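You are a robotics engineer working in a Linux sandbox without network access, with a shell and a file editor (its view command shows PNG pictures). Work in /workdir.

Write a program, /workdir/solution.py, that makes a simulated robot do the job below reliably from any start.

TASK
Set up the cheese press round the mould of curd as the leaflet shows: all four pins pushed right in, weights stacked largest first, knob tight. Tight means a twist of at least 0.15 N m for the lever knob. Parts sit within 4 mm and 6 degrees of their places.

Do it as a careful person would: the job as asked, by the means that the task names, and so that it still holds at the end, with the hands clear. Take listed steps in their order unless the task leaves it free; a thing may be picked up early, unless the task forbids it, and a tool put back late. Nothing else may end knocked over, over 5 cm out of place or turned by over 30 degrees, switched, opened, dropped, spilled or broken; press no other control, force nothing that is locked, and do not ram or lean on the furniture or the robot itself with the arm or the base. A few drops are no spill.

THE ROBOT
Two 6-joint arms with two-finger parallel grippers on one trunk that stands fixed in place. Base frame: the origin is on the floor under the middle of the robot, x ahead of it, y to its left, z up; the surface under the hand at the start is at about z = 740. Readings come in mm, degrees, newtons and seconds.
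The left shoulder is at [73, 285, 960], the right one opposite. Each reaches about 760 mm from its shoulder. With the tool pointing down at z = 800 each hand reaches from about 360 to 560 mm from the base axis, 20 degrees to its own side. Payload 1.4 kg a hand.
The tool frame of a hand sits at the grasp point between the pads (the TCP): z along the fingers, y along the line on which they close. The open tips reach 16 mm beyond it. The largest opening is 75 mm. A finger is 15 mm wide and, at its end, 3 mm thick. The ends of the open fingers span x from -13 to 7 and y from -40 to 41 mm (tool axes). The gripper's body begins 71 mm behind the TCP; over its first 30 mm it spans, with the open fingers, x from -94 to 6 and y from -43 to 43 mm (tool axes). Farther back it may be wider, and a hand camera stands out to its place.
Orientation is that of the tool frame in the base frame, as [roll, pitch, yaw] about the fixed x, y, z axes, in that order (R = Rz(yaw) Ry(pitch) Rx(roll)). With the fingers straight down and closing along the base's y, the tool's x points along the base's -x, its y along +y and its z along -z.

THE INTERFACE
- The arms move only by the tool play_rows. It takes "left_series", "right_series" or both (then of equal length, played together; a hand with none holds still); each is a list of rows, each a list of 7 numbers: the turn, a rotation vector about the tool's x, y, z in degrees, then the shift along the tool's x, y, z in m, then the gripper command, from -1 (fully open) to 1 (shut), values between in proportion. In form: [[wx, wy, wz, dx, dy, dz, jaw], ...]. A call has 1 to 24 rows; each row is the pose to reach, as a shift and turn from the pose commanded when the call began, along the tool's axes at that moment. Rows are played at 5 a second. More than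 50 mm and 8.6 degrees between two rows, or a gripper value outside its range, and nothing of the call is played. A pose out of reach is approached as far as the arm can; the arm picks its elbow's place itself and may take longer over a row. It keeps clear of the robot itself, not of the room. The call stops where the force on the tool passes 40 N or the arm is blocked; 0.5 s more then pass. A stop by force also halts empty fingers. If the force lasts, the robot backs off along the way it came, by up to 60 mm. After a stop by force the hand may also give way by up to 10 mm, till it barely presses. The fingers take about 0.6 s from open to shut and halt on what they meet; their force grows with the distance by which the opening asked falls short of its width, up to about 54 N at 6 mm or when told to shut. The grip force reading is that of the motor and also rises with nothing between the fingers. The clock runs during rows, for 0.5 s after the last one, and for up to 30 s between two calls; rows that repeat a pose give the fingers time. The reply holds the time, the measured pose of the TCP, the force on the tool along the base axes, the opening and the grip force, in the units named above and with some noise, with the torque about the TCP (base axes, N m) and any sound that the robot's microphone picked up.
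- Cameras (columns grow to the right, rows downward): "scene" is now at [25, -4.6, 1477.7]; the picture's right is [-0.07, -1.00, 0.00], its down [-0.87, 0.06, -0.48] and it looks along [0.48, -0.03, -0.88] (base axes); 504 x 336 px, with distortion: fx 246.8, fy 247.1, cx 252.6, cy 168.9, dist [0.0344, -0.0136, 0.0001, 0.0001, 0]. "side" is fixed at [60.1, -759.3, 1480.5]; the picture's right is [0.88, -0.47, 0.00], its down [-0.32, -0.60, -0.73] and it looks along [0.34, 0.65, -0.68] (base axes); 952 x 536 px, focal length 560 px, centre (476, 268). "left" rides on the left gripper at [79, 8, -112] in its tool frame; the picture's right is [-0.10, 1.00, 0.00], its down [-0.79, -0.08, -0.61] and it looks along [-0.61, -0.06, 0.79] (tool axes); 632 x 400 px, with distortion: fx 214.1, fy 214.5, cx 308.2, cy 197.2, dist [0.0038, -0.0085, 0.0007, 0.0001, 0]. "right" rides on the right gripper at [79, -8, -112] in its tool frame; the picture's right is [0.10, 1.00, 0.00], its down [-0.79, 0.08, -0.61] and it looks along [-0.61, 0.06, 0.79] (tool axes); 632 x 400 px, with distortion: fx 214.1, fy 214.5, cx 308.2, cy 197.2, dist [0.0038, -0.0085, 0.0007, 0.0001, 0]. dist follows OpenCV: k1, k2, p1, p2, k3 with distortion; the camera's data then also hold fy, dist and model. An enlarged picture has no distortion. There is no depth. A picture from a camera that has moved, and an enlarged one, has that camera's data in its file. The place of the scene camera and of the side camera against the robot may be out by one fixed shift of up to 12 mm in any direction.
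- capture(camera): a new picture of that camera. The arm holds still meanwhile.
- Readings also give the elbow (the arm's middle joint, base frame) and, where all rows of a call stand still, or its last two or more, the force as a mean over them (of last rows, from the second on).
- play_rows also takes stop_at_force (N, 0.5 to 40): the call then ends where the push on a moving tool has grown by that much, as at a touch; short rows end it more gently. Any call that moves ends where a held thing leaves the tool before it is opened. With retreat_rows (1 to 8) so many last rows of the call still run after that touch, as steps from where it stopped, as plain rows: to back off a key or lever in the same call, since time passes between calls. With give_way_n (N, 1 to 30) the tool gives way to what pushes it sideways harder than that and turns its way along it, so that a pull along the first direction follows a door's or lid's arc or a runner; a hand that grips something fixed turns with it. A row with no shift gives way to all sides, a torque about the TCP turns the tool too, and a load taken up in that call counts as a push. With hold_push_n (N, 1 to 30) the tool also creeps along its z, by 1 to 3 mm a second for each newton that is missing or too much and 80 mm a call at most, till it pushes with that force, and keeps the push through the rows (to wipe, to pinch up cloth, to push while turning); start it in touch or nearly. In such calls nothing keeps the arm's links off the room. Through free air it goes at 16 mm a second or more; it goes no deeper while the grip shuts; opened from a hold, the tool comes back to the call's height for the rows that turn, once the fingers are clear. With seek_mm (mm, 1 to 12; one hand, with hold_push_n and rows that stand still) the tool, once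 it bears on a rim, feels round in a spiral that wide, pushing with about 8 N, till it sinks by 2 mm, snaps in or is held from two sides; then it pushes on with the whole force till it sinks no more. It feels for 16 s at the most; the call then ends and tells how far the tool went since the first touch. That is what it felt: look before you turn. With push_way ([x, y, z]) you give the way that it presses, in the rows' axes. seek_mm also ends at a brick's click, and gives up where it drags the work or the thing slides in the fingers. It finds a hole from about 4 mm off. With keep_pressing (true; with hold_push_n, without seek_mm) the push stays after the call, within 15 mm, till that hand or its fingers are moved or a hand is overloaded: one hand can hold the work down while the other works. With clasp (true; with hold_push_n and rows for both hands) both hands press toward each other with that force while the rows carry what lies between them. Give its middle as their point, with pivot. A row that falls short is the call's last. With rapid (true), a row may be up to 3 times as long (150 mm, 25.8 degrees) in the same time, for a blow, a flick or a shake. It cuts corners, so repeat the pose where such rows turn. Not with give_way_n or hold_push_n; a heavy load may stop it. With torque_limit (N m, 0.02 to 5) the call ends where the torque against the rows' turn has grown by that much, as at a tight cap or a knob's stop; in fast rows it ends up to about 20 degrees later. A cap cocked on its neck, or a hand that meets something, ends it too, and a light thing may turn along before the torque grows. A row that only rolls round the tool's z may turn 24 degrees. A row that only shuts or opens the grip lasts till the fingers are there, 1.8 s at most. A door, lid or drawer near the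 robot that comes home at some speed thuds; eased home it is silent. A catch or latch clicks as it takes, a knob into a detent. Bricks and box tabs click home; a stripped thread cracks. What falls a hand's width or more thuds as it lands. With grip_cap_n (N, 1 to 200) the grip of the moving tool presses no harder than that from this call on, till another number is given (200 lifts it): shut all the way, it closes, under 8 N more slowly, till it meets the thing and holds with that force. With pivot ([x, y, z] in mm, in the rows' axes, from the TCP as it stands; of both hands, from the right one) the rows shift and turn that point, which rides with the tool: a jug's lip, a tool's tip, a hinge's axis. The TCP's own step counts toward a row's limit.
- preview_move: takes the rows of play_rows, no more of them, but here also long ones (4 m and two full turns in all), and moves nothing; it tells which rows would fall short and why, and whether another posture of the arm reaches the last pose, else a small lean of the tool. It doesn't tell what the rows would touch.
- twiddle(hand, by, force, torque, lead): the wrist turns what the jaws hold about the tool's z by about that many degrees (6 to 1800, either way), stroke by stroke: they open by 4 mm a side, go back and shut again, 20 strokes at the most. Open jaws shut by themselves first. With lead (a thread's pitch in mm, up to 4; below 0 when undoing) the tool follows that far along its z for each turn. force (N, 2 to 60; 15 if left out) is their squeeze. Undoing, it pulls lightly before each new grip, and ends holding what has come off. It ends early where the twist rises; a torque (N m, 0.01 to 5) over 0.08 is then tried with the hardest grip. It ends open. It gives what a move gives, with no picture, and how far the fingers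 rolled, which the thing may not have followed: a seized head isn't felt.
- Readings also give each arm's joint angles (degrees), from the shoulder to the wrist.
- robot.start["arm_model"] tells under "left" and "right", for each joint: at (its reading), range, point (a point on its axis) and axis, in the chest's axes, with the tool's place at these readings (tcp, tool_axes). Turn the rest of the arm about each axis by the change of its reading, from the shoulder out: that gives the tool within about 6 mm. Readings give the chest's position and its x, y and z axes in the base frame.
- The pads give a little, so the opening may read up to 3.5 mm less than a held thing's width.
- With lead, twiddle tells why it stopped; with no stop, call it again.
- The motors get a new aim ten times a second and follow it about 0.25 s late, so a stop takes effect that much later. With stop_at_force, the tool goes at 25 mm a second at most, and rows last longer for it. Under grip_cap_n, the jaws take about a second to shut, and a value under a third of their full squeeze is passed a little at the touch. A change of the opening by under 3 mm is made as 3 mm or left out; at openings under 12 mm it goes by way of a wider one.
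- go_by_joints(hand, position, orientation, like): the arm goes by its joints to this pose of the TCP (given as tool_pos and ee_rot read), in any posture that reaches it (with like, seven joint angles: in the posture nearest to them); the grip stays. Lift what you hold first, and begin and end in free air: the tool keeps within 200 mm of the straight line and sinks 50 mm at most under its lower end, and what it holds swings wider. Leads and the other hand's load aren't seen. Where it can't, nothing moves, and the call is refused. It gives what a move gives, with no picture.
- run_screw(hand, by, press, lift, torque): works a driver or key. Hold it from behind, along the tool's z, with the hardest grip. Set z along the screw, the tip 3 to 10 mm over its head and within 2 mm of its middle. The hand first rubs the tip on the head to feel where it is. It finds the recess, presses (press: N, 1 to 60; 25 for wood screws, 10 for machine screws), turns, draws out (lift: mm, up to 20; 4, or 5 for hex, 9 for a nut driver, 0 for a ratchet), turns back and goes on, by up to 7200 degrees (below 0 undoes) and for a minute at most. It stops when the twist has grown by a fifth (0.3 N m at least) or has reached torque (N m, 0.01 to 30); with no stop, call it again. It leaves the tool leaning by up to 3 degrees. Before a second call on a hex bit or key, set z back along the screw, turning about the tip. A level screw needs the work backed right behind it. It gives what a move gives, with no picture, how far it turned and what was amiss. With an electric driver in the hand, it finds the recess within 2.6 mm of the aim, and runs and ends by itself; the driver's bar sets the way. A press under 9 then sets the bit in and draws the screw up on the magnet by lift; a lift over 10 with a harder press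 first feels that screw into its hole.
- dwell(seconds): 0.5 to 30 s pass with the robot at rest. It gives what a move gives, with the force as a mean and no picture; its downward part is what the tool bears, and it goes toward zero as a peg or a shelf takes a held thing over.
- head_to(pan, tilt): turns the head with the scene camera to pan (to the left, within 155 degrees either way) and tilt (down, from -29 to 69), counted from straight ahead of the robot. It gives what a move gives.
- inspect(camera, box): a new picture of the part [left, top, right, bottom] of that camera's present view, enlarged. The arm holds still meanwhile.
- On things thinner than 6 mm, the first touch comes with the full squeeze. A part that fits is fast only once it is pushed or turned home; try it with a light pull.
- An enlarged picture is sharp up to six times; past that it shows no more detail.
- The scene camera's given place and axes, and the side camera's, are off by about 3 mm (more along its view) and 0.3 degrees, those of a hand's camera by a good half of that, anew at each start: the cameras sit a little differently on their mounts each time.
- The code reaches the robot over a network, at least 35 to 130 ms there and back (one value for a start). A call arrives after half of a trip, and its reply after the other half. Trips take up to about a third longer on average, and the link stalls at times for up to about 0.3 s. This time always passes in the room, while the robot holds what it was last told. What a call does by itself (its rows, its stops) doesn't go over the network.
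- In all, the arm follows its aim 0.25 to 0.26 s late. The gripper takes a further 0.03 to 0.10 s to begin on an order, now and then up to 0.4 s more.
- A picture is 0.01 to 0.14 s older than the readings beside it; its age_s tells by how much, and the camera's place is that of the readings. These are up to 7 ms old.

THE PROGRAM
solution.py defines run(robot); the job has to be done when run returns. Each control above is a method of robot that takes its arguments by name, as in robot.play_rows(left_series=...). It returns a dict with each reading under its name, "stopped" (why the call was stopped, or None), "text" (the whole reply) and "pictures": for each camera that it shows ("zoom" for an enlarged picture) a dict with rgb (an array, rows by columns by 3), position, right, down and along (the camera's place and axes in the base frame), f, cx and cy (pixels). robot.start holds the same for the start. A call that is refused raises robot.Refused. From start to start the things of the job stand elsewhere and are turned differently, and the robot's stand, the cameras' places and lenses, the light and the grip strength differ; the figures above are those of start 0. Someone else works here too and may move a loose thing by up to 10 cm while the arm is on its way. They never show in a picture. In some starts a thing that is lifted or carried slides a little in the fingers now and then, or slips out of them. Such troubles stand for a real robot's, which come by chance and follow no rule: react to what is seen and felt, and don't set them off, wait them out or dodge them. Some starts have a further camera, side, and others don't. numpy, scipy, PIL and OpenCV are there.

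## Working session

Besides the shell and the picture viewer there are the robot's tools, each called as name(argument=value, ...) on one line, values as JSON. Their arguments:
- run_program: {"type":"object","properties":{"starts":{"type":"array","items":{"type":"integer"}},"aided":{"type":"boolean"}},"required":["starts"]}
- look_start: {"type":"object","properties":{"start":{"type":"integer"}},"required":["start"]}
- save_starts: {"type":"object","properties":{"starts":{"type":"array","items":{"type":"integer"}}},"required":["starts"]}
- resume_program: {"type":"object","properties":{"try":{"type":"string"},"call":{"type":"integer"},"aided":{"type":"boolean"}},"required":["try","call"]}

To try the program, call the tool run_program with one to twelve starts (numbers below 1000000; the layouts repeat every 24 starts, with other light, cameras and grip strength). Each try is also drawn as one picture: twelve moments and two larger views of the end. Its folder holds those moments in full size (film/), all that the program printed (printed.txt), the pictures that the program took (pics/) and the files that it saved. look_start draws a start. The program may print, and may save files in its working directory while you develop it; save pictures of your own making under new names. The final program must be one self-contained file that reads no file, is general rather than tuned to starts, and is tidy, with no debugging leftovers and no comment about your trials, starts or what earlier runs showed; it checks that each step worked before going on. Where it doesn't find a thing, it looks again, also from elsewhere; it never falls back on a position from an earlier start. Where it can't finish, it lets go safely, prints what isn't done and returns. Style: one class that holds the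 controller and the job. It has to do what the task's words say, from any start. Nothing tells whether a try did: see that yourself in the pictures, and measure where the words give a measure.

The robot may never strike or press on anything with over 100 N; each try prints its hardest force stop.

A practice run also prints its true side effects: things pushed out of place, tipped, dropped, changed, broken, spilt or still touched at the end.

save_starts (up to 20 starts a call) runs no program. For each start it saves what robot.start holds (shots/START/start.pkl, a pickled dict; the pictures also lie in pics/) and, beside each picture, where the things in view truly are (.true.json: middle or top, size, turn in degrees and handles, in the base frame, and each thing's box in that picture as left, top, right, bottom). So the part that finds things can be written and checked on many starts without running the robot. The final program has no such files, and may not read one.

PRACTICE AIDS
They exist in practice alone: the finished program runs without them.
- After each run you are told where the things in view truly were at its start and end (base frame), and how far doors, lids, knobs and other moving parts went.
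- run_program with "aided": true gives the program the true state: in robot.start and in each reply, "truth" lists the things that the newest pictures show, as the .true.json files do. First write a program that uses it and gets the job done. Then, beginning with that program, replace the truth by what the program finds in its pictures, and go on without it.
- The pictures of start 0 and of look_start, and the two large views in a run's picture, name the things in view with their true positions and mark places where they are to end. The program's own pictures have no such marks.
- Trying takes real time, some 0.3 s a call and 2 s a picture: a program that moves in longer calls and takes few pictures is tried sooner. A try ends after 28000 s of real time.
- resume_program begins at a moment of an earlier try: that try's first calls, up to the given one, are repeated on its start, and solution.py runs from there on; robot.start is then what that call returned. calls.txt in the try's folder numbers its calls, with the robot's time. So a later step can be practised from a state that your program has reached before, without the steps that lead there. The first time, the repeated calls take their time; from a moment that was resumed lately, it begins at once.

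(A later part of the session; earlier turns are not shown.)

```bash
cd /workdir && cat src/a_geom.py src/b_parts.py
```

```text
"""Sets up a lever cheese press with two soft arms.

The parts are known by their shapes. Their outlines are fitted to the pictures of the head's camera to lay
out the table, and to those of the hands' cameras to tell where a hand and what it holds truly are.
Lengths are in mm, poses are 4 x 4 matrices in the base frame, angles are in degrees unless said otherwise.
"""
import contextlib
import functools
import itertools
from types import SimpleNamespace as Record

import cv2
import numpy as np
from scipy.ndimage import distance_transform_edt
from scipy.sparse.csgraph import dijkstra
from scipy.spatial import ConvexHull
from scipy.spatial.transform import Rotation

X, Y, Z = np.eye(3)
TABLE = 740.0
Trouble = type("Trouble", (Exception,), {"__doc__": "A step went wrong and has to be taken up anew."})


# ---------------------------------------------------------------------------------------------- poses

def unit(v):
    return v / (np.linalg.norm(v, axis=-1, keepdims=True) + 1e-12)


def turn(vector):
    """The matrix of a rotation vector given in degrees."""
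    return cv2.Rodrigues(np.radians(np.asarray(vector, float)))[0]


def turn_of(matrix):
    return Rotation.from_matrix(matrix[:3, :3]).as_rotvec(degrees=True)


def pose(position=(0, 0, 0), rotation=None):
    result = np.eye(4)
    result[:3, 3] = position
    if rotation is not None:
        result[:3, :3] = rotation
    return result


def upright(position, yaw=0.0):
    return pose(position, turn(Z * yaw))


def inverse(a):
    return pose(-a[:3, :3].T @ a[:3, 3], a[:3, :3].T)


def carry(a, points):
    return np.asarray(points, float) @ a[:3, :3].T + a[:3, 3]


def shifted(a, by):
    return pose(a[:3, 3] + by, a[:3, :3])


def about(centre, vector):
    """The motion that turns by a rotation vector about a point."""
    rotation = turn(vector)
    return pose(centre - rotation @ centre, rotation)


def between(a, b, share):
    return pose(a[:3, 3] + share * (b[:3, 3] - a[:3, 3]), turn(share * turn_of(b @ inverse(a))) @ a[:3, :3])


def apart(a, b):
    """The distance and the angle between two poses."""
    return np.linalg.norm(a[:3, 3] - b[:3, 3]), np.linalg.norm(turn_of(a @ inverse(b)))


def bearing(vector):
    return np.degrees(np.arctan2(vector[1], vector[0]))


def wrap(angle, period=360.0):
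    return (angle + period / 2) % period - period / 2


def angle_between(a, b):
    return np.degrees(np.arccos(np.clip(unit(a) @ unit(b), -1, 1)))


# --------------------------------------------------------------------------------------------- shapes

# Colours are given against the table's: brightness, red over blue and green over both, in logarithms.
COLOURS = dict(table=(0, 0, 0), room=(0.2, 0.4, 0.03), wood=(0, 0.6, 0.04), brown=(-0.3, 0.57, -0.14),
               white=(0, 0.35, 0), steel=(0.15, 0.17, -0.03), black=(-0.45, 0.06, -0.05),
               red=(-0.2, 0.7, -0.42), green=(-0.2, 0.04, 0.33), yellow=(0.12, 0.62, 0.16),
               shiny=(0.15, 0.17, -0.03))
COLOUR = {name: index for index, name in enumerate(COLOURS)}


def hull(corners, colour="black"):
    planes = np.unique(ConvexHull(corners).equations.round(6), axis=0)
    return Record(planes=planes, corners=np.asarray(corners, float), colour=COLOUR[colour], straight=False, rounded=0)


def block(x, y, z, colour="black", rounded=0.0):
    """A box by its spans; a single number is a width about zero."""
    spans = [sorted(s) if np.ndim(s) else [-s / 2, s / 2] for s in (x, y, z)]
    planes = np.array([[*(sign * axis), -sign * span[sign > 0]]
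                       for axis, span in zip(np.eye(3), spans) for sign in (-1, 1)])
    return Record(planes=planes, corners=np.array(list(itertools.product(*spans)), float),
                  colour=COLOUR[colour], straight=True, rounded=rounded)


def rod(radius, span, colour="black", at=(0, 0, 0), axis=Z, rounded=(0, 0)):
    """A cylinder along an axis through a point; the rims of its two ends may be rounded."""
    side = Y if axis[0] else X
    frame = pose(at, np.c_[side, np.cross(axis, side), axis])
    corners = carry(frame, [turn(Z * angle) @ (radius, 0, z) for angle in range(0, 360, 18) for z in span])
    return Record(planes=None, radius=radius, span=span, frame=frame, back=inverse(frame), rounded=rounded,
                  corners=corners, colour=COLOUR[colour])


def piece_distance(piece, points):
    if piece.planes is not None:
        over = piece.planes[:, :3] @ points.T + piece.planes[:, 3:]
        if not piece.straight:
            return over.max(0)
    else:
        x, y, z = piece.back[:3, :3] @ points.T + piece.back[:3, 3:]
        over = np.array([np.sqrt(x * x + y * y) - piece.radius, np.maximum(piece.span[0] - z, z - piece.span[1])])
    return np.sqrt((np.maximum(over, 0) ** 2).sum(0)) + np.minimum(over.max(0), 0)


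def distance(form, points):
    """The signed distance of points from a shape, in the shape's own axes."""
    result = np.min([piece_distance(piece, points) for piece in form.pieces], axis=0)
    for cut in form.cuts:
        result = np.maximum(result, -piece_distance(cut, points))
    return result


def piece_crossing(piece, origin, rays):
    """Where rays enter and leave a convex piece; they miss it where entering comes later."""
    if piece.planes is not None:
        rate = piece.planes[:, :3] @ rays.T + 1e-12
        at = -(piece.planes @ np.r_[origin, 1])[:, None] / rate
        return np.where(rate < 0, at, -np.inf).max(0), np.where(rate > 0, at, np.inf).min(0)
    start, way = carry(piece.back, origin), piece.back[:3, :3] @ rays.T + 1e-12
    square, along = (way[:2] ** 2).sum(0), start[:2] @ way[:2]
    gap = along ** 2 - square * (start[:2] @ start[:2] - piece.radius ** 2)
    root = np.sqrt(np.maximum(gap, 0))
    ends = (np.array(piece.span)[:, None] - start[2]) / way[2]
    enter, leave = np.maximum((-along - root) / square, ends.min(0)), np.minimum((root - along) / square, ends.max(0))
    return np.where(gap > 0, enter, np.inf), leave


def cast(things, origin, rays):
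    """How far each unit ray goes, and the colour that it meets."""
    reach = np.where(rays[:, 2] < -0.05, (TABLE - origin[2]) / np.minimum(rays[:, 2], -0.05), 1e4)
    colour = np.where(reach < 1e4, COLOUR["table"], COLOUR["room"])
    reach = np.full(len(rays), 1e4)
    for thing in things:
        form, start, way = thing.form, carry(inverse(thing.pose), origin), rays @ thing.pose[:3, :3]
        toward = form.centre - start
        near = np.flatnonzero(toward @ toward - (way @ toward) ** 2 < form.radius ** 2)
        if not len(near):
            continue
        way = way[near]
        gaps = [piece_crossing(cut, start, way) for cut in form.cuts]
        for piece in form.pieces:
            enter, leave = piece_crossing(piece, start, way)
            for gap_in, gap_out in gaps:
                enter = np.where((gap_in <= enter) & (enter < gap_out), gap_out, enter)
            first = (enter < leave) & (enter > 0) & (enter < reach[near])
            reach[near[first]], colour[near[first]] = enter[first], piece.colour
    return reach, colour


def steps(low, high, spacing):
    count = max(1, round((high - low) / spacing))
    return low + (np.arange(count) + 0.5) * (high - low) / count


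def piece_edges(piece, spacing):
    """Points on a piece's edges, each with the edge's direction, its two faces' normals and its rounding."""
    rows = []
    if piece.planes is None:
        axes = piece.frame[:3, :3]
        for end, rounded, face in zip(piece.span, piece.rounded, (-Z, Z)):
            for angle in steps(0, 2 * np.pi, min(spacing / piece.radius, 0.3)):
                out = np.array([np.cos(angle), np.sin(angle), 0])
                rows.append(np.r_[carry(piece.frame, out * piece.radius + Z * end), axes @ np.cross(Z, out),
                                  axes @ out, axes @ face, rounded])
    else:
        touching = np.abs(piece.corners @ piece.planes[:, :3].T + piece.planes[:, 3]) < 1e-2
        for i, j in itertools.combinations(range(len(piece.planes)), 2):
            ends, faces = piece.corners[touching[:, i] & touching[:, j]], piece.planes[[i, j], :3]
            if len(ends) == 2 and faces[0] @ faces[1] < 0.8:
                way, length = unit(ends[1] - ends[0]), np.linalg.norm(ends[1] - ends[0])
                rows += [np.r_[ends[0] + along * way, way, *faces, piece.rounded] for along in steps(0, length, spacing)]
    return np.array(rows, float).reshape(-1, 13)


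def shape(pieces, cuts=(), rims=(), spacing=1.5):
    """A solid made of pieces less cuts, with points along its true edges; rims add only their edges.

    It is searched for by the colours of its first two pieces.
    """
    form = Record(pieces=list(pieces), cuts=list(cuts), spacing=spacing, colours={piece.colour for piece in pieces[:2]})
    corners = np.vstack([piece.corners for piece in pieces])
    form.low, form.high = corners.min(0), corners.max(0)
    form.centre, form.radius = (form.low + form.high) / 2, np.linalg.norm(form.high - form.low) / 2
    rows = np.vstack([piece_edges(piece, spacing) for piece in [*pieces, *cuts, *rims]])
    filled = sum(distance(form, rows[:, :3] + 0.2 * (i * rows[:, 6:9] + j * rows[:, 9:12])) < 0
                 for i in (-1, 1) for j in (-1, 1))
    rows[filled != 1, 12] = 0
    form.edges = rows[filled % 2 == 1]
    return form


def outline(form, eye):
    """A shape's edges as seen from the eye: points as if sharp, points as rounded, and directions."""
    sharp, tangent, rounded = form.edges[:, :3], form.edges[:, 3:6], form.edges[:, 12:]
    corner = form.edges[:, 6:9] + form.edges[:, 9:12]
    grazing = unit(np.cross(sharp - eye, tangent))
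    lean = (grazing * corner).sum(1, keepdims=True)
    bulge = np.where(np.abs(lean) > 1, grazing * np.sign(lean), unit(corner))
    rows = [np.c_[sharp, sharp + rounded * (bulge - corner), tangent][((np.abs(lean) > 1) | (rounded < 2))[:, 0]]]
    for piece in form.pieces:
        if piece.planes is None:
            local, axes = carry(piece.back, eye), piece.frame[:3, :3]
            spread = np.arccos(min(piece.radius / (np.hypot(*local[:2]) + 1e-9), 1))
            heights = steps(piece.span[0] + piece.rounded[0], piece.span[1] - piece.rounded[1], form.spacing)
            for angle in np.arctan2(local[1], local[0]) + np.array([-spread, spread]):
                out = np.array([np.cos(angle), np.sin(angle), 0])
                line = carry(piece.frame, out * piece.radius + np.outer(heights, Z))
                line = line[np.abs(distance(form, line + 0.2 * axes @ out) - 0.2) < 0.1]
                rows.append(np.c_[line, line, np.tile(axes[:, 2], (len(line), 1))])
    return np.split(np.vstack(rows), 3, axis=1)


# ---------------------------------------------------------------------------------------------- parts
# Each part has its origin in the middle of its underside. The frame's x runs toward the long end of its base,
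# and its front, where the pins go in, faces its -y. A pin has its origin in its middle, and x toward its tip.

BASE_TOP, SHOULDER, POST_TOP = 30.0, 134.0, 220.0
POSTS, AXIS = (-115.0, 55.0), -30.0
HOLES = ((POSTS[0], 158.0), (POSTS[1], 158.0), (POSTS[0], 188.5), (POSTS[1], 206.8))
PIVOT, SPINDLE, LEVER_HEIGHT = -93.8, 141.2, 20.0
THREAD_START, THREAD_END = 75.0, 68.0  # the knob's underside above the lever's
WEIGHTS = dict(black=28.0, red=25.0, green=22.0, yellow=19.0)
MASS = dict(frame=1.1, pan=0.12, mould=0.25, follower=0.05, bar=0.11, pin=0.04, plunger=0.02, lever=0.15, knob=0.03,
            black=0.22, red=0.17, green=0.13, yellow=0.1)
MASS_CENTRE = dict(frame=(-6, 0, 33), lever=(-12, 0, 12), pin=(-14, 0, 0))
FINGER = np.array([(-62, -84, 27), (-38, -38, 20), (-8, -16, 7.5), (16, -4, 2.5)])  # z, least x and thickness


def frame_shape():
    pieces, cuts, rims = [block(320, 150, (0, BASE_TOP), "wood", 3.0)], [], []
    for x, floor in zip(POSTS, (178, 167.5)):
        span = (x - 12, x + 12)
        pieces += [block(span, 44, (BASE_TOP, SHOULDER), "wood", 1.2), block(span, 30, (SHOULDER, floor), "wood", 0.3)]
        pieces += [block(span, (9 * side, 15 * side), (floor, POST_TOP), "wood", 0.3) for side in (-1, 1)]
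    pieces += [rod(4, (BASE_TOP, 36.4), "brown", (AXIS + i, j, 0), rounded=(0, 1.9))
               for i, j in itertools.product((-44.7, 44.7), repeat=2)]
    for x, z in HOLES:
        cuts.append(rod(4.7, (-30, 30), at=(x, 0, z), axis=Y))
        rims += [rod(4.7, (-half, half), at=(x, 0, z), axis=Y) for half in (9, 15)]
    return shape(pieces, cuts, rims, spacing=2.0)


def cup_shape(radius, height, floor, colour, floor_colour):
    inner = radius - 3.2
    return shape([rod(inner, (1, floor + 1), floor_colour), rod(radius, (0, height), colour)],
                 [rod(inner, (floor, 99))], [rod(inner, (-9, height))])


def bar_shape():
    holes = [[rod(10.6, z)] + [block((x - 12.6, x + 12.6), 31.2, z) for x in (-85, 85)] for z in ((-9, 30), (0, 18))]
    return shape([block(220, 50, (0, 18), "brown", 0.3)], *holes)


def lever_shape():
    beam, end = (0, LEVER_HEIGHT), (SPINDLE, 0, 0)
    return shape([block((-157.5, -106.8), 30, (0, 36), "brown", 1.5), block((-106.8, SPINDLE), 16, beam, "brown", 1.0),
                  block((-81.2, -73.2), 26, beam, "brown", 1.0), rod(16, beam, "brown", end),
                  rod(5, (LEVER_HEIGHT, 68), "steel", end), rod(4, (68, 82), "steel", end, rounded=(0, 0.7))],
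                 *[[rod(4.6, (-half, half), at=(PIVOT, 0, 10), axis=Y)] for half in (20, 8)])


def knob_shape():
    lobes = [rod(5.05, (17, 29), at=turn(Z * angle) @ X * 11.65, rounded=(1, 1)) for angle in range(0, 360, 60)]
    return shape([rod(8.7, (0, 17)), rod(13.8, (17, 29), rounded=(1, 1)), *lobes], spacing=1.0)


def pin_shape():
    """The tip's edge is counted several times over, as it tells more than the long sides."""
    form = shape([rod(8, (-35, -21.5), "steel", axis=X, rounded=(0.9, 0.9)),
                  rod(4, (-21.5, 35), "shiny", axis=X, rounded=(0, 1.9))], spacing=1.0)
    form.edges = np.repeat(form.edges, np.where(form.edges[:, 0] > 30, 5, 1), axis=0)
    return form


SHAPES = dict(
    frame=frame_shape(), bar=bar_shape(), lever=lever_shape(), pin=pin_shape(), knob=knob_shape(),
    pan=cup_shape(58, 20, 4, "steel", "steel"), mould=cup_shape(42, 70, 40, "white", "wood"),
    follower=shape([rod(38, (0, 10), "wood", rounded=(1.4, 1.4)), rod(17, (10, 42), "wood")],
                   [rod(10.6, (32, 99))], [rod(10.6, (-9, 42))]),
    plunger=shape([rod(10, (0, 74), "wood", rounded=(1.7, 1.7))]),
    rack=shape([block((-20, 34), 165, (0, 4), "wood")]),
    leaflet=shape([hull([(x + back, y, z) for y in (-210, 210) for x, z in ((0, 0), (140, 263)) for back in span], colour)
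                   for span, colour in (((0, 4), "white"), ((4, 8), "wood"))], spacing=6.0),
    unseen=shape([block((360, 900), 1600, (TABLE, 965))], spacing=500),
    robot=shape([block((-95, 168), 856, (780, 848)), rod(45, (840, 1500), at=(-45, 0, 0)),
                 *[rod(50, (840, 1010), at=(60, y, 0)) for y in (-300, 300)]], spacing=500),
    **{name: shape([rod(radius, (0, 12), name)], [rod(5.6, (-9, 20))], [rod(5.6, (0, 12))], spacing=1.0)
       for name, radius in WEIGHTS.items()})


RACK_PLACES = [pose((0, y, 9)) for y in (-62.3, -20.8, 20.8, 62.3)]
SHAPES["full rack"] = shape([block((-20, 34), 165, (0, 4), "wood")] + [
    rod(radius, span, "steel", place[:3, 3], X) for place in RACK_PLACES for radius, span in ((8, (-35, -21.5)), (4, (-21.5, 35)))])


def hand_shape(opening, spacing=50.0):
    """The fingers and the gripper's body in tool axes."""
    pieces = [block((-94, 6), 86, (-101, -71)), block((-94, 6), opening + 54, (-74, -62))]
    for side in (-1, 1):
        rings = [[(x, side * (opening / 2 + y), z) for x in (low, 6) for y in (0, thick)] for z, low, thick in FINGER]
        pieces += [hull(near + far) for near, far in zip(rings, rings[1:])]
    return shape(pieces, spacing=spacing)
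```

```bash
cd /workdir && cat src/c_vision.py src/d_arm.py
```

```text
# --------------------------------------------------------------------------------------------- vision

FEATURES = np.array([[0.25, 0.25, 0.25], [0.7, 0.0, -0.7], [-0.5, 1.0, -0.5]])


def contrast_table():
    """For each pair of colours, the way in which the features must change from one to the other, if known."""
    values = np.array(list(COLOURS.values()), float)
    change = values[None] - values[:, None]
    dark = np.arange(len(values)) == COLOUR["black"]
    change[..., 0] *= np.where(dark[None] | dark[:, None], 1.0, 0.15)
    shiny, woods = COLOUR["shiny"], [COLOUR["wood"], COLOUR["brown"]]
    change[woods, shiny, 0], change[shiny, woods, 0] = 0.7, -0.7
    return np.where(np.linalg.norm(change, axis=-1, keepdims=True) > 0.3, unit(change), 0.0)


CONTRAST = contrast_table()


def make_view(picture):
    rgb = picture["rgb"].astype(np.float32)
    axes = Rotation.from_matrix(np.c_[picture["right"], picture["down"], picture["along"]]).as_matrix()
    return Record(pose=pose(picture["position"], axes), rgb=rgb, size=np.array(rgb.shape[1::-1]), slopes={},
                  focal=np.array([picture["f"], picture.get("fy", picture["f"])]),
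                  middle=np.array([picture["cx"], picture["cy"]]) - 0.5, bend=picture.get("dist", np.zeros(5)))


def project(view, points):
    """Pixels and depths of points."""
    local = carry(inverse(view.pose), points)
    flat = np.clip(local[..., :2] / np.maximum(local[..., 2:], 1.0), -2, 2)
    square = np.minimum((flat ** 2).sum(-1, keepdims=True), 3.4)
    flat = flat * (1 + view.bend[0] * square + view.bend[1] * square ** 2) \
        + 2 * flat * (flat @ view.bend[[3, 2]])[..., None] + square * view.bend[[3, 2]]
    return flat * view.focal + view.middle, local[..., 2]


def zoom_box(view, points, least):
    """The part of a view that shows the points, no smaller than a share of it."""
    pixels = project(view, points)[0]
    low, high = pixels.min(0), pixels.max(0)
    half = view.size / 2 * np.clip(((high - low + 16) / view.size).max(), least, 1)
    middle = np.clip((low + high) / 2, half, view.size - half)
    return [int(value) for value in np.r_[middle - half, middle + half]]


def slopes(view, blur):
    """The picture's slopes along its columns and rows, in features and relative to its brightness."""
    if blur not in view.slopes:
        smooth = cv2.GaussianBlur(view.rgb, (0, 0), blur)
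        level = cv2.GaussianBlur(view.rgb.mean(2), (0, 0), 2.5 * blur)[..., None] + 25
        features = smooth @ FEATURES.T.astype(np.float32)
        view.slopes[blur] = [cv2.Sobel(features, cv2.CV_32F, *way) * (blur + 0.5) * 0.3 / level
                             for way in ((1, 0), (0, 1))]
    return view.slopes[blur]


def response(view, edges, pixels, blur):
    """How strongly the picture shows each edge at each of its pixels (edges by trials by 2)."""
    grid = pixels.astype(np.float32)
    across, down = [cv2.remap(image, grid, None, cv2.INTER_LINEAR) for image in slopes(view, blur)]
    change = across * edges.normal[:, None, :1] + down * edges.normal[:, None, 1:]
    along = down * edges.normal[:, None, :1] - across * edges.normal[:, None, 1:]
    known = edges.contrast.any(1)[:, None]
    strength = np.where(known, (change * edges.contrast[:, None]).sum(2), 0.7 * np.linalg.norm(change, axis=2))
    return np.maximum(strength - 0.5 * np.linalg.norm(along, axis=2), 0)


def visible_edges(view, things, screens, gap=3.0):
    """Points on the things' edges that the view should show, about gap pixels apart."""
    eye, rows = view.pose[:3, 3], []
    for index, thing in enumerate(things):
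        sharp, own, tangents = outline(thing.form, carry(inverse(thing.pose), eye))
        points, ways = carry(thing.pose, sharp), tangents @ thing.pose[:3, :3].T
        pixels, depth = project(view, points)
        length = np.linalg.norm(project(view, points + ways * thing.form.spacing)[0] - pixels, axis=1)
        keep = (depth > 20) & (pixels > 3).all(1) & (pixels < view.size - 4).all(1)
        keep &= (np.arange(len(own)) * 0.618 % 1 < length / gap) & (length * depth > 0.2 * view.focal[0])
        rows.append(np.c_[own, tangents, points, ways, depth, np.full(len(own), index)][keep])
    rows = np.vstack(rows)
    sight = rows[:, 6:9] - eye
    span = np.linalg.norm(sight, axis=1)
    aside = unit(np.cross(sight, rows[:, 9:12])) * (1.2 * rows[:, 12:13] / view.focal[0])
    reach, colour = cast([*things, *screens], eye, unit(np.vstack([sight, sight - aside, sight + aside])))
    reach, colour = reach.reshape(3, -1), colour.reshape(3, -1)
    keep = (reach[0] > span - 1.5 - 2.5 * np.sqrt(np.linalg.norm(aside, axis=1))) & (reach.min(0) > span - 15)
    edges = Record(own=rows[keep, :3], tangent=rows[keep, 3:6], owner=rows[keep, 13].astype(int),
                   contrast=CONTRAST[colour[1, keep], colour[2, keep]])
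    place_edges(view, things, edges)
    return edges


def place_edges(view, things, edges):
    poses = np.array([thing.pose for thing in things])[edges.owner]
    edges.point = np.einsum("nij,nj->ni", poses[:, :3, :3], edges.own) + poses[:, :3, 3]
    ways = np.einsum("nij,nj->ni", poses[:, :3, :3], edges.tangent)
    edges.pixel, edges.depth = project(view, edges.point)
    along = unit(project(view, edges.point + 0.3 * ways)[0] - edges.pixel)
    edges.normal = np.c_[-along[:, 1], along[:, 0]]


def freedom(members, centre, turns, shifts, axes=np.eye(3)):
    """Lets things or views move together; turns and shifts say how far that is likely, about or along each axis."""
    spread = np.diag(np.r_[np.broadcast_to(turns, 3), np.broadcast_to(shifts, 3)].astype(float))
    return Record(members=members, centre=np.array(centre, float),
                  modes=np.kron(np.eye(2), axes) @ spread[:, spread.any(0)])


def pixel_rates(view, things, edges, freedoms):
    """How the edges' pixels move with each mode of each freedom (edges by 2 by modes)."""
    local = carry(inverse(view.pose), edges.point)
    lens = np.zeros((len(local), 2, 3))
    lens[:, 0, 0], lens[:, 1, 1], lens[:, :, 2] = 1, 1, -local[:, :2] / local[:, 2:]
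    lens = lens * (view.focal / local[:, 2:])[..., None] @ view.pose[:3, :3].T
    blocks = []
    for free in freedoms:
        moves = np.array([any(item is member for member in free.members) for item in [*things, view]], float)
        arm = (edges.point - free.centre)[:, None]
        motion = np.cross(np.radians(free.modes[:3].T)[None], arm) + free.modes[3:].T
        blocks.append(lens @ motion.transpose(0, 2, 1) * (moves[edges.owner] - moves[-1])[:, None, None])
    return np.concatenate(blocks, axis=2)


def apply_step(freedoms, step):
    for free in freedoms:
        twist, step = free.modes @ step[:free.modes.shape[1]], step[free.modes.shape[1]:]
        motion = shifted(about(free.centre, twist[:3]), twist[3:])
        for member in free.members:
            member.pose = motion @ member.pose


def rough_step(view, things, screens, freedoms):
    """The move within the freedoms that lays the edges best on the picture, by ever narrower random trials."""
    edges = visible_edges(view, things, screens, gap=6.0)
    size = sum(free.modes.shape[1] for free in freedoms)
    keep = pixel_rates(view, things, edges, freedoms).any((1, 2))
    if keep.sum() < 8:
        return np.zeros(size)
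    keep &= np.arange(len(keep)) * 0.382 % 1 < 260 / keep.sum()
    edges = Record(**{name: values[keep] for name, values in vars(edges).items()})
    rates = pixel_rates(view, things, edges, freedoms).astype(np.float32)
    power, ways = np.linalg.eigh(np.einsum("nai,naj->ij", rates, rates) / len(rates))
    rng, trials = np.random.default_rng(0), np.zeros((1, size))
    for blur, count, reach in ((3.0, 1500, np.inf), (3.0, 500, 4.0), (1.5, 500, 2.5), (1.5, 400, 1.2)):
        spread = ways * np.minimum(reach / np.sqrt(np.maximum(power, 1e-9)), 1.2 if reach == np.inf else 0.5)
        fresh = trials[rng.integers(len(trials), size=count)] + rng.normal(size=(count, size)) @ spread.T
        trials = np.vstack([trials, fresh])
        strength = response(view, edges, edges.pixel[:, None] + (rates @ trials.T).transpose(0, 2, 1), blur)
        score = (strength / (strength + 0.1)).mean(0) - 0.002 * (trials ** 2).sum(1)
        trials = trials[np.argsort(-score)[:12]]
    return trials[0]


def edge_peaks(view, edges, width):
    """The four likeliest places of each edge along its normal, with their weights."""
    offsets = np.arange(-width, width + 0.1, 0.5)
    strength = response(view, edges, edges.pixel[:, None] + offsets[:, None] * edges.normal[:, None], 0.7)
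    before, here, after = strength[:, :-2], strength[:, 1:-1], strength[:, 2:]
    weight = np.where((here > before) & (here >= after) & (here > 0.02), here ** 2 / (here ** 2 + 0.005), 0)
    place = offsets[1:-1] + 0.25 * (after - before) / np.maximum(2 * here - before - after, 1e-6)
    best = np.argsort(-weight, axis=1)[:, :4]
    return np.take_along_axis(place, best, 1), np.take_along_axis(weight, best, 1)


def fit(views, things, freedoms, screens=(), rough=0, widths=(8, 4, 2.5)):
    """Moves things and views within their freedoms till the edges lie on the pictures.

    The first few freedoms, as many as rough says, are searched widely one by one before all are refined together.
    Gives each thing the number of its edge points in view and the share of them that the pictures bear out,
    and returns the covariance of the modes.
    """
    size = sum(free.modes.shape[1] for free in freedoms)
    total, firmness = np.zeros(size), np.eye(size)
    for free, first in zip(freedoms[:rough], np.cumsum([0] + [free.modes.shape[1] for free in freedoms])):
        step = rough_step(views[0], things, screens, [free])
        apply_step([free], step)
        total[first:first + len(step)] = step
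    for width in widths:
        seen = [(view, visible_edges(view, things, screens)) for view in views]
        seen = [(view, edges) for view, edges in seen if len(edges.owner)]
        if not seen:
            for thing in things:
                thing.seen, thing.support = 0, 0.0
            return firmness
        rates = np.vstack([np.einsum("na,nai->ni", edges.normal, pixel_rates(view, things, edges, freedoms))
                           for view, edges in seen])
        place, weight = map(np.vstack, zip(*[edge_peaks(view, edges, width) for view, edges in seen]))
        step = np.zeros(size)
        for spread in np.geomspace(width / 2, max(width / 6, 0.6), 10):
            miss = place - (rates @ step)[:, None]
            share = weight * np.exp(-0.5 * (miss / spread) ** 2)
            share /= (share.sum(1, keepdims=True) + 0.15) * 4 * spread ** 2
            firmness = rates.T @ (rates * share.sum(1, keepdims=True)) + np.eye(size)
            step += np.linalg.solve(firmness, rates.T @ (share * miss).sum(1) - total - step)
        apply_step(freedoms, step)
        total += step
    owner = np.concatenate([edges.owner for _, edges in seen])
    borne = (weight * (np.abs(place - (rates @ step)[:, None]) < 1.0)).max(1)
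    for index, thing in enumerate(things):
        thing.seen = int((owner == index).sum())
        thing.support = borne[owner == index].sum() / max(thing.seen, 1)
    return np.linalg.inv(firmness)


# ----------------------------------------------------------------------------------------------- arms
# An arm's angles here: bearing, upper arm from upright, elbow, wrist pitch, wrist yaw, and roll.

STIFFNESS = np.radians([80, 80, 80, 10, 10, 10])  # N m for each degree that a joint is off its command
FRICTION = np.array([0.35, 1.3, 1.1, 1.05, 0.72, 0.6])  # how far a command must lead for the joint to move
PLAY = np.array([0.2, 0.17, 0.08, 0.08, 0.09, 0.07])  # how far a link trails its motor


def make_arm(name, model, chest):
    """An arm's dimensions and joint limits, from the robot's own model of it."""
    point, axis = np.array(model["point"]) + chest, np.array(model["axis"])
    tool = pose(np.array(model["tcp"]) + chest, Rotation.from_matrix(np.transpose(model["tool_axes"])).as_matrix())
    wrist = point[6] + axis[6] * ((point[5] - point[6]) @ axis[6])
    arm = Record(name=name, side=1 if name == "left" else -1, base=np.r_[point[0, :2], point[1, 2]],
                 links=np.r_[np.hypot(*(point[1] - point[0])[:2]),
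                             np.linalg.norm(np.diff([point[1], point[3], point[4], wrist], axis=0), axis=1)],
                 tip=-carry(inverse(tool), wrist) * [1, 0, 1])
    ranges = np.array(model["range"])
    pitches = ranges[[1, 3, 4]] + (angles_for(arm, tool)[1:4] - np.array(model["at"])[[1, 3, 4]])[:, None]
    arm.limits = np.vstack([[-120, 120], pitches, ranges[5:] - ranges[5:].mean(1, keepdims=True)])
    arm.limits[2, 0] = 12.0
    arm.faults = belief(np.r_[np.zeros(12), 0.07, 0.3, 0.3, np.zeros(6)],
                        np.r_[np.full(6, 0.2), 0.6, 1.0, 1.5, 1.3, 1.5, 1.2, 0.07, 0.35, 0.5, 5, 5, 2, 2, 2, 2])
    arm.drag = belief(np.r_[np.zeros(6), FRICTION, 0], np.r_[np.full(6, 0.4), 0.25 * FRICTION, 0])  # sag, friction, kg
    return arm


def angles_for(arm, tools):
    """The joint angles that give tool poses; not numbers where a pose is too far off."""
    tools = np.asarray(tools)
    wrist = tools[..., :3, 3] - tools[..., :3, :3] @ arm.tip - arm.base
    swing = np.arctan2(wrist[..., 1], wrist[..., 0])
    out = np.stack([np.cos(swing), np.sin(swing), 0 * swing], -1)
    across, ahead = np.cross(Z, out), tools[..., :3, 2]
    pitch = np.arctan2((ahead * out).sum(-1), ahead[..., 2]) % (2 * np.pi)
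    yaw = np.arcsin(np.clip((ahead * across).sum(-1), -1, 1))
    under = out * np.cos(pitch)[..., None] - Z * np.sin(pitch)[..., None]
    roll = np.arctan2(-(under * tools[..., :3, 1]).sum(-1), (under * tools[..., :3, 0]).sum(-1))
    offset, upper, fore, link = arm.links
    far = np.hypot(wrist[..., 0], wrist[..., 1]) - offset - link * np.sin(pitch)
    high = wrist[..., 2] - link * np.cos(pitch)
    cosine = (far ** 2 + high ** 2 - upper ** 2 - fore ** 2) / (2 * upper * fore)
    elbow = np.arccos(np.where(np.abs(cosine) <= 1, cosine, np.nan))
    lean = np.arctan2(far, high) - np.arctan2(fore * np.sin(elbow), upper + fore * np.cos(elbow))
    return np.degrees(np.stack([swing, lean, elbow, pitch - lean - elbow, yaw, roll], -1))


def chain(arm, angles):
    """The tool poses at joint angles, with a point on each joint's axis and that axis."""
    q = np.radians(angles)[..., None]
    out = np.cos(q[..., 0, :]) * X + np.sin(q[..., 0, :]) * Y
    across, points = np.cross(Z, out), [arm.base + 0 * out, arm.base + arm.links[0] * out]
    for k in (1, 2, 3):
        pitch = q[..., 1:k + 1, :].sum(-2)
        link = np.sin(pitch) * out + np.cos(pitch) * Z
        points.append(points[-1] + arm.links[k] * link)
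    under = np.cross(across, link)
    ahead = np.cos(q[..., 4, :]) * link + np.sin(q[..., 4, :]) * across
    x_axis = np.cos(q[..., 5, :]) * under + np.sin(q[..., 5, :]) * np.cross(ahead, under)
    tools = np.zeros(out.shape[:-1] + (4, 4))
    tools[..., :3, :3] = np.stack([x_axis, np.cross(ahead, x_axis), ahead], -1)
    tools[..., :3, 3], tools[..., 3, 3] = points[-1] + tools[..., :3, :3] @ arm.tip, 1
    return tools, np.stack([*points, points[-1]], -2), np.stack([Z + 0 * out, across, across, across, -under, ahead], -2)


def tool_at(arm, angles):
    return chain(arm, angles)[0]


def joint_rates(arm, angles):
    """The tool's turn and shift for a degree of each joint (6 by 6)."""
    tools, points, axes = chain(arm, angles)
    return np.concatenate([axes, np.radians(np.cross(axes, tools[..., None, :3, 3] - points))], -1).swapaxes(-1, -2)


def torques(arm, angles, force, point):
    """The joint torques (N m) that balance a force at a point of the tool."""
    tools, points, axes = chain(arm, angles)
    levers = np.cross(axes, (tools[..., :3, :] @ np.r_[point, 1])[..., None, :] - points)
    return (levers * np.asarray(force)[..., None, :]).sum(-1) / 1000


def fault_rates(arm, angles, mass, centre):
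    """How far the joints truly stand from their readings for a unit of each fault (6 by 21).

    The faults: offsets that hold near the present posture, lasting offsets, the give of three joints under
    load, and shifts of the base and of the tool.
    """
    tools, points, axes = chain(arm, angles)
    load = torques(arm, angles, -9.81 * Z * mass, centre) - [0, 6.5, 4.5, 0.5, 0, 0]
    for joint, weight in ((2, 12.0), (3, 5.0), (4, 14.0)):
        lever = np.cross(axes[..., :joint, :], points[..., joint:joint + 1, :] - points[..., :joint, :])
        load[..., :joint] -= lever[..., 2] * weight / 1000
    shifts = np.linalg.inv(joint_rates(arm, angles))[..., 3:]
    same = np.broadcast_to(np.eye(6), shifts.shape[:-1] + (6,))
    return np.concatenate([same, same, (same * load[..., None])[..., 1:4], shifts, shifts @ tools[..., :3, :3]], -1)


def belief(mean, spread):
    return Record(mean=np.array(mean, float), cov=np.diag(np.square(spread, dtype=float)))


def loosen(state, spread, first=0):
    span = np.arange(first, first + len(spread))
    state.cov[span, span] += np.square(spread)


def leeway(arm, angles):
    """How far the joint that is nearest to a limit is from it."""
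    return np.nan_to_num(np.minimum(angles - arm.limits[:, 0], arm.limits[:, 1] - angles), nan=-99).min(-1)


def aim(position, heading, tilt):
    """A tool pose with its jaws level, its fingers tilted from straight down toward the heading."""
    return pose(position, turn(Z * heading) @ turn(-Y * tilt) @ np.diag([-1.0, 1.0, -1.0]))
```

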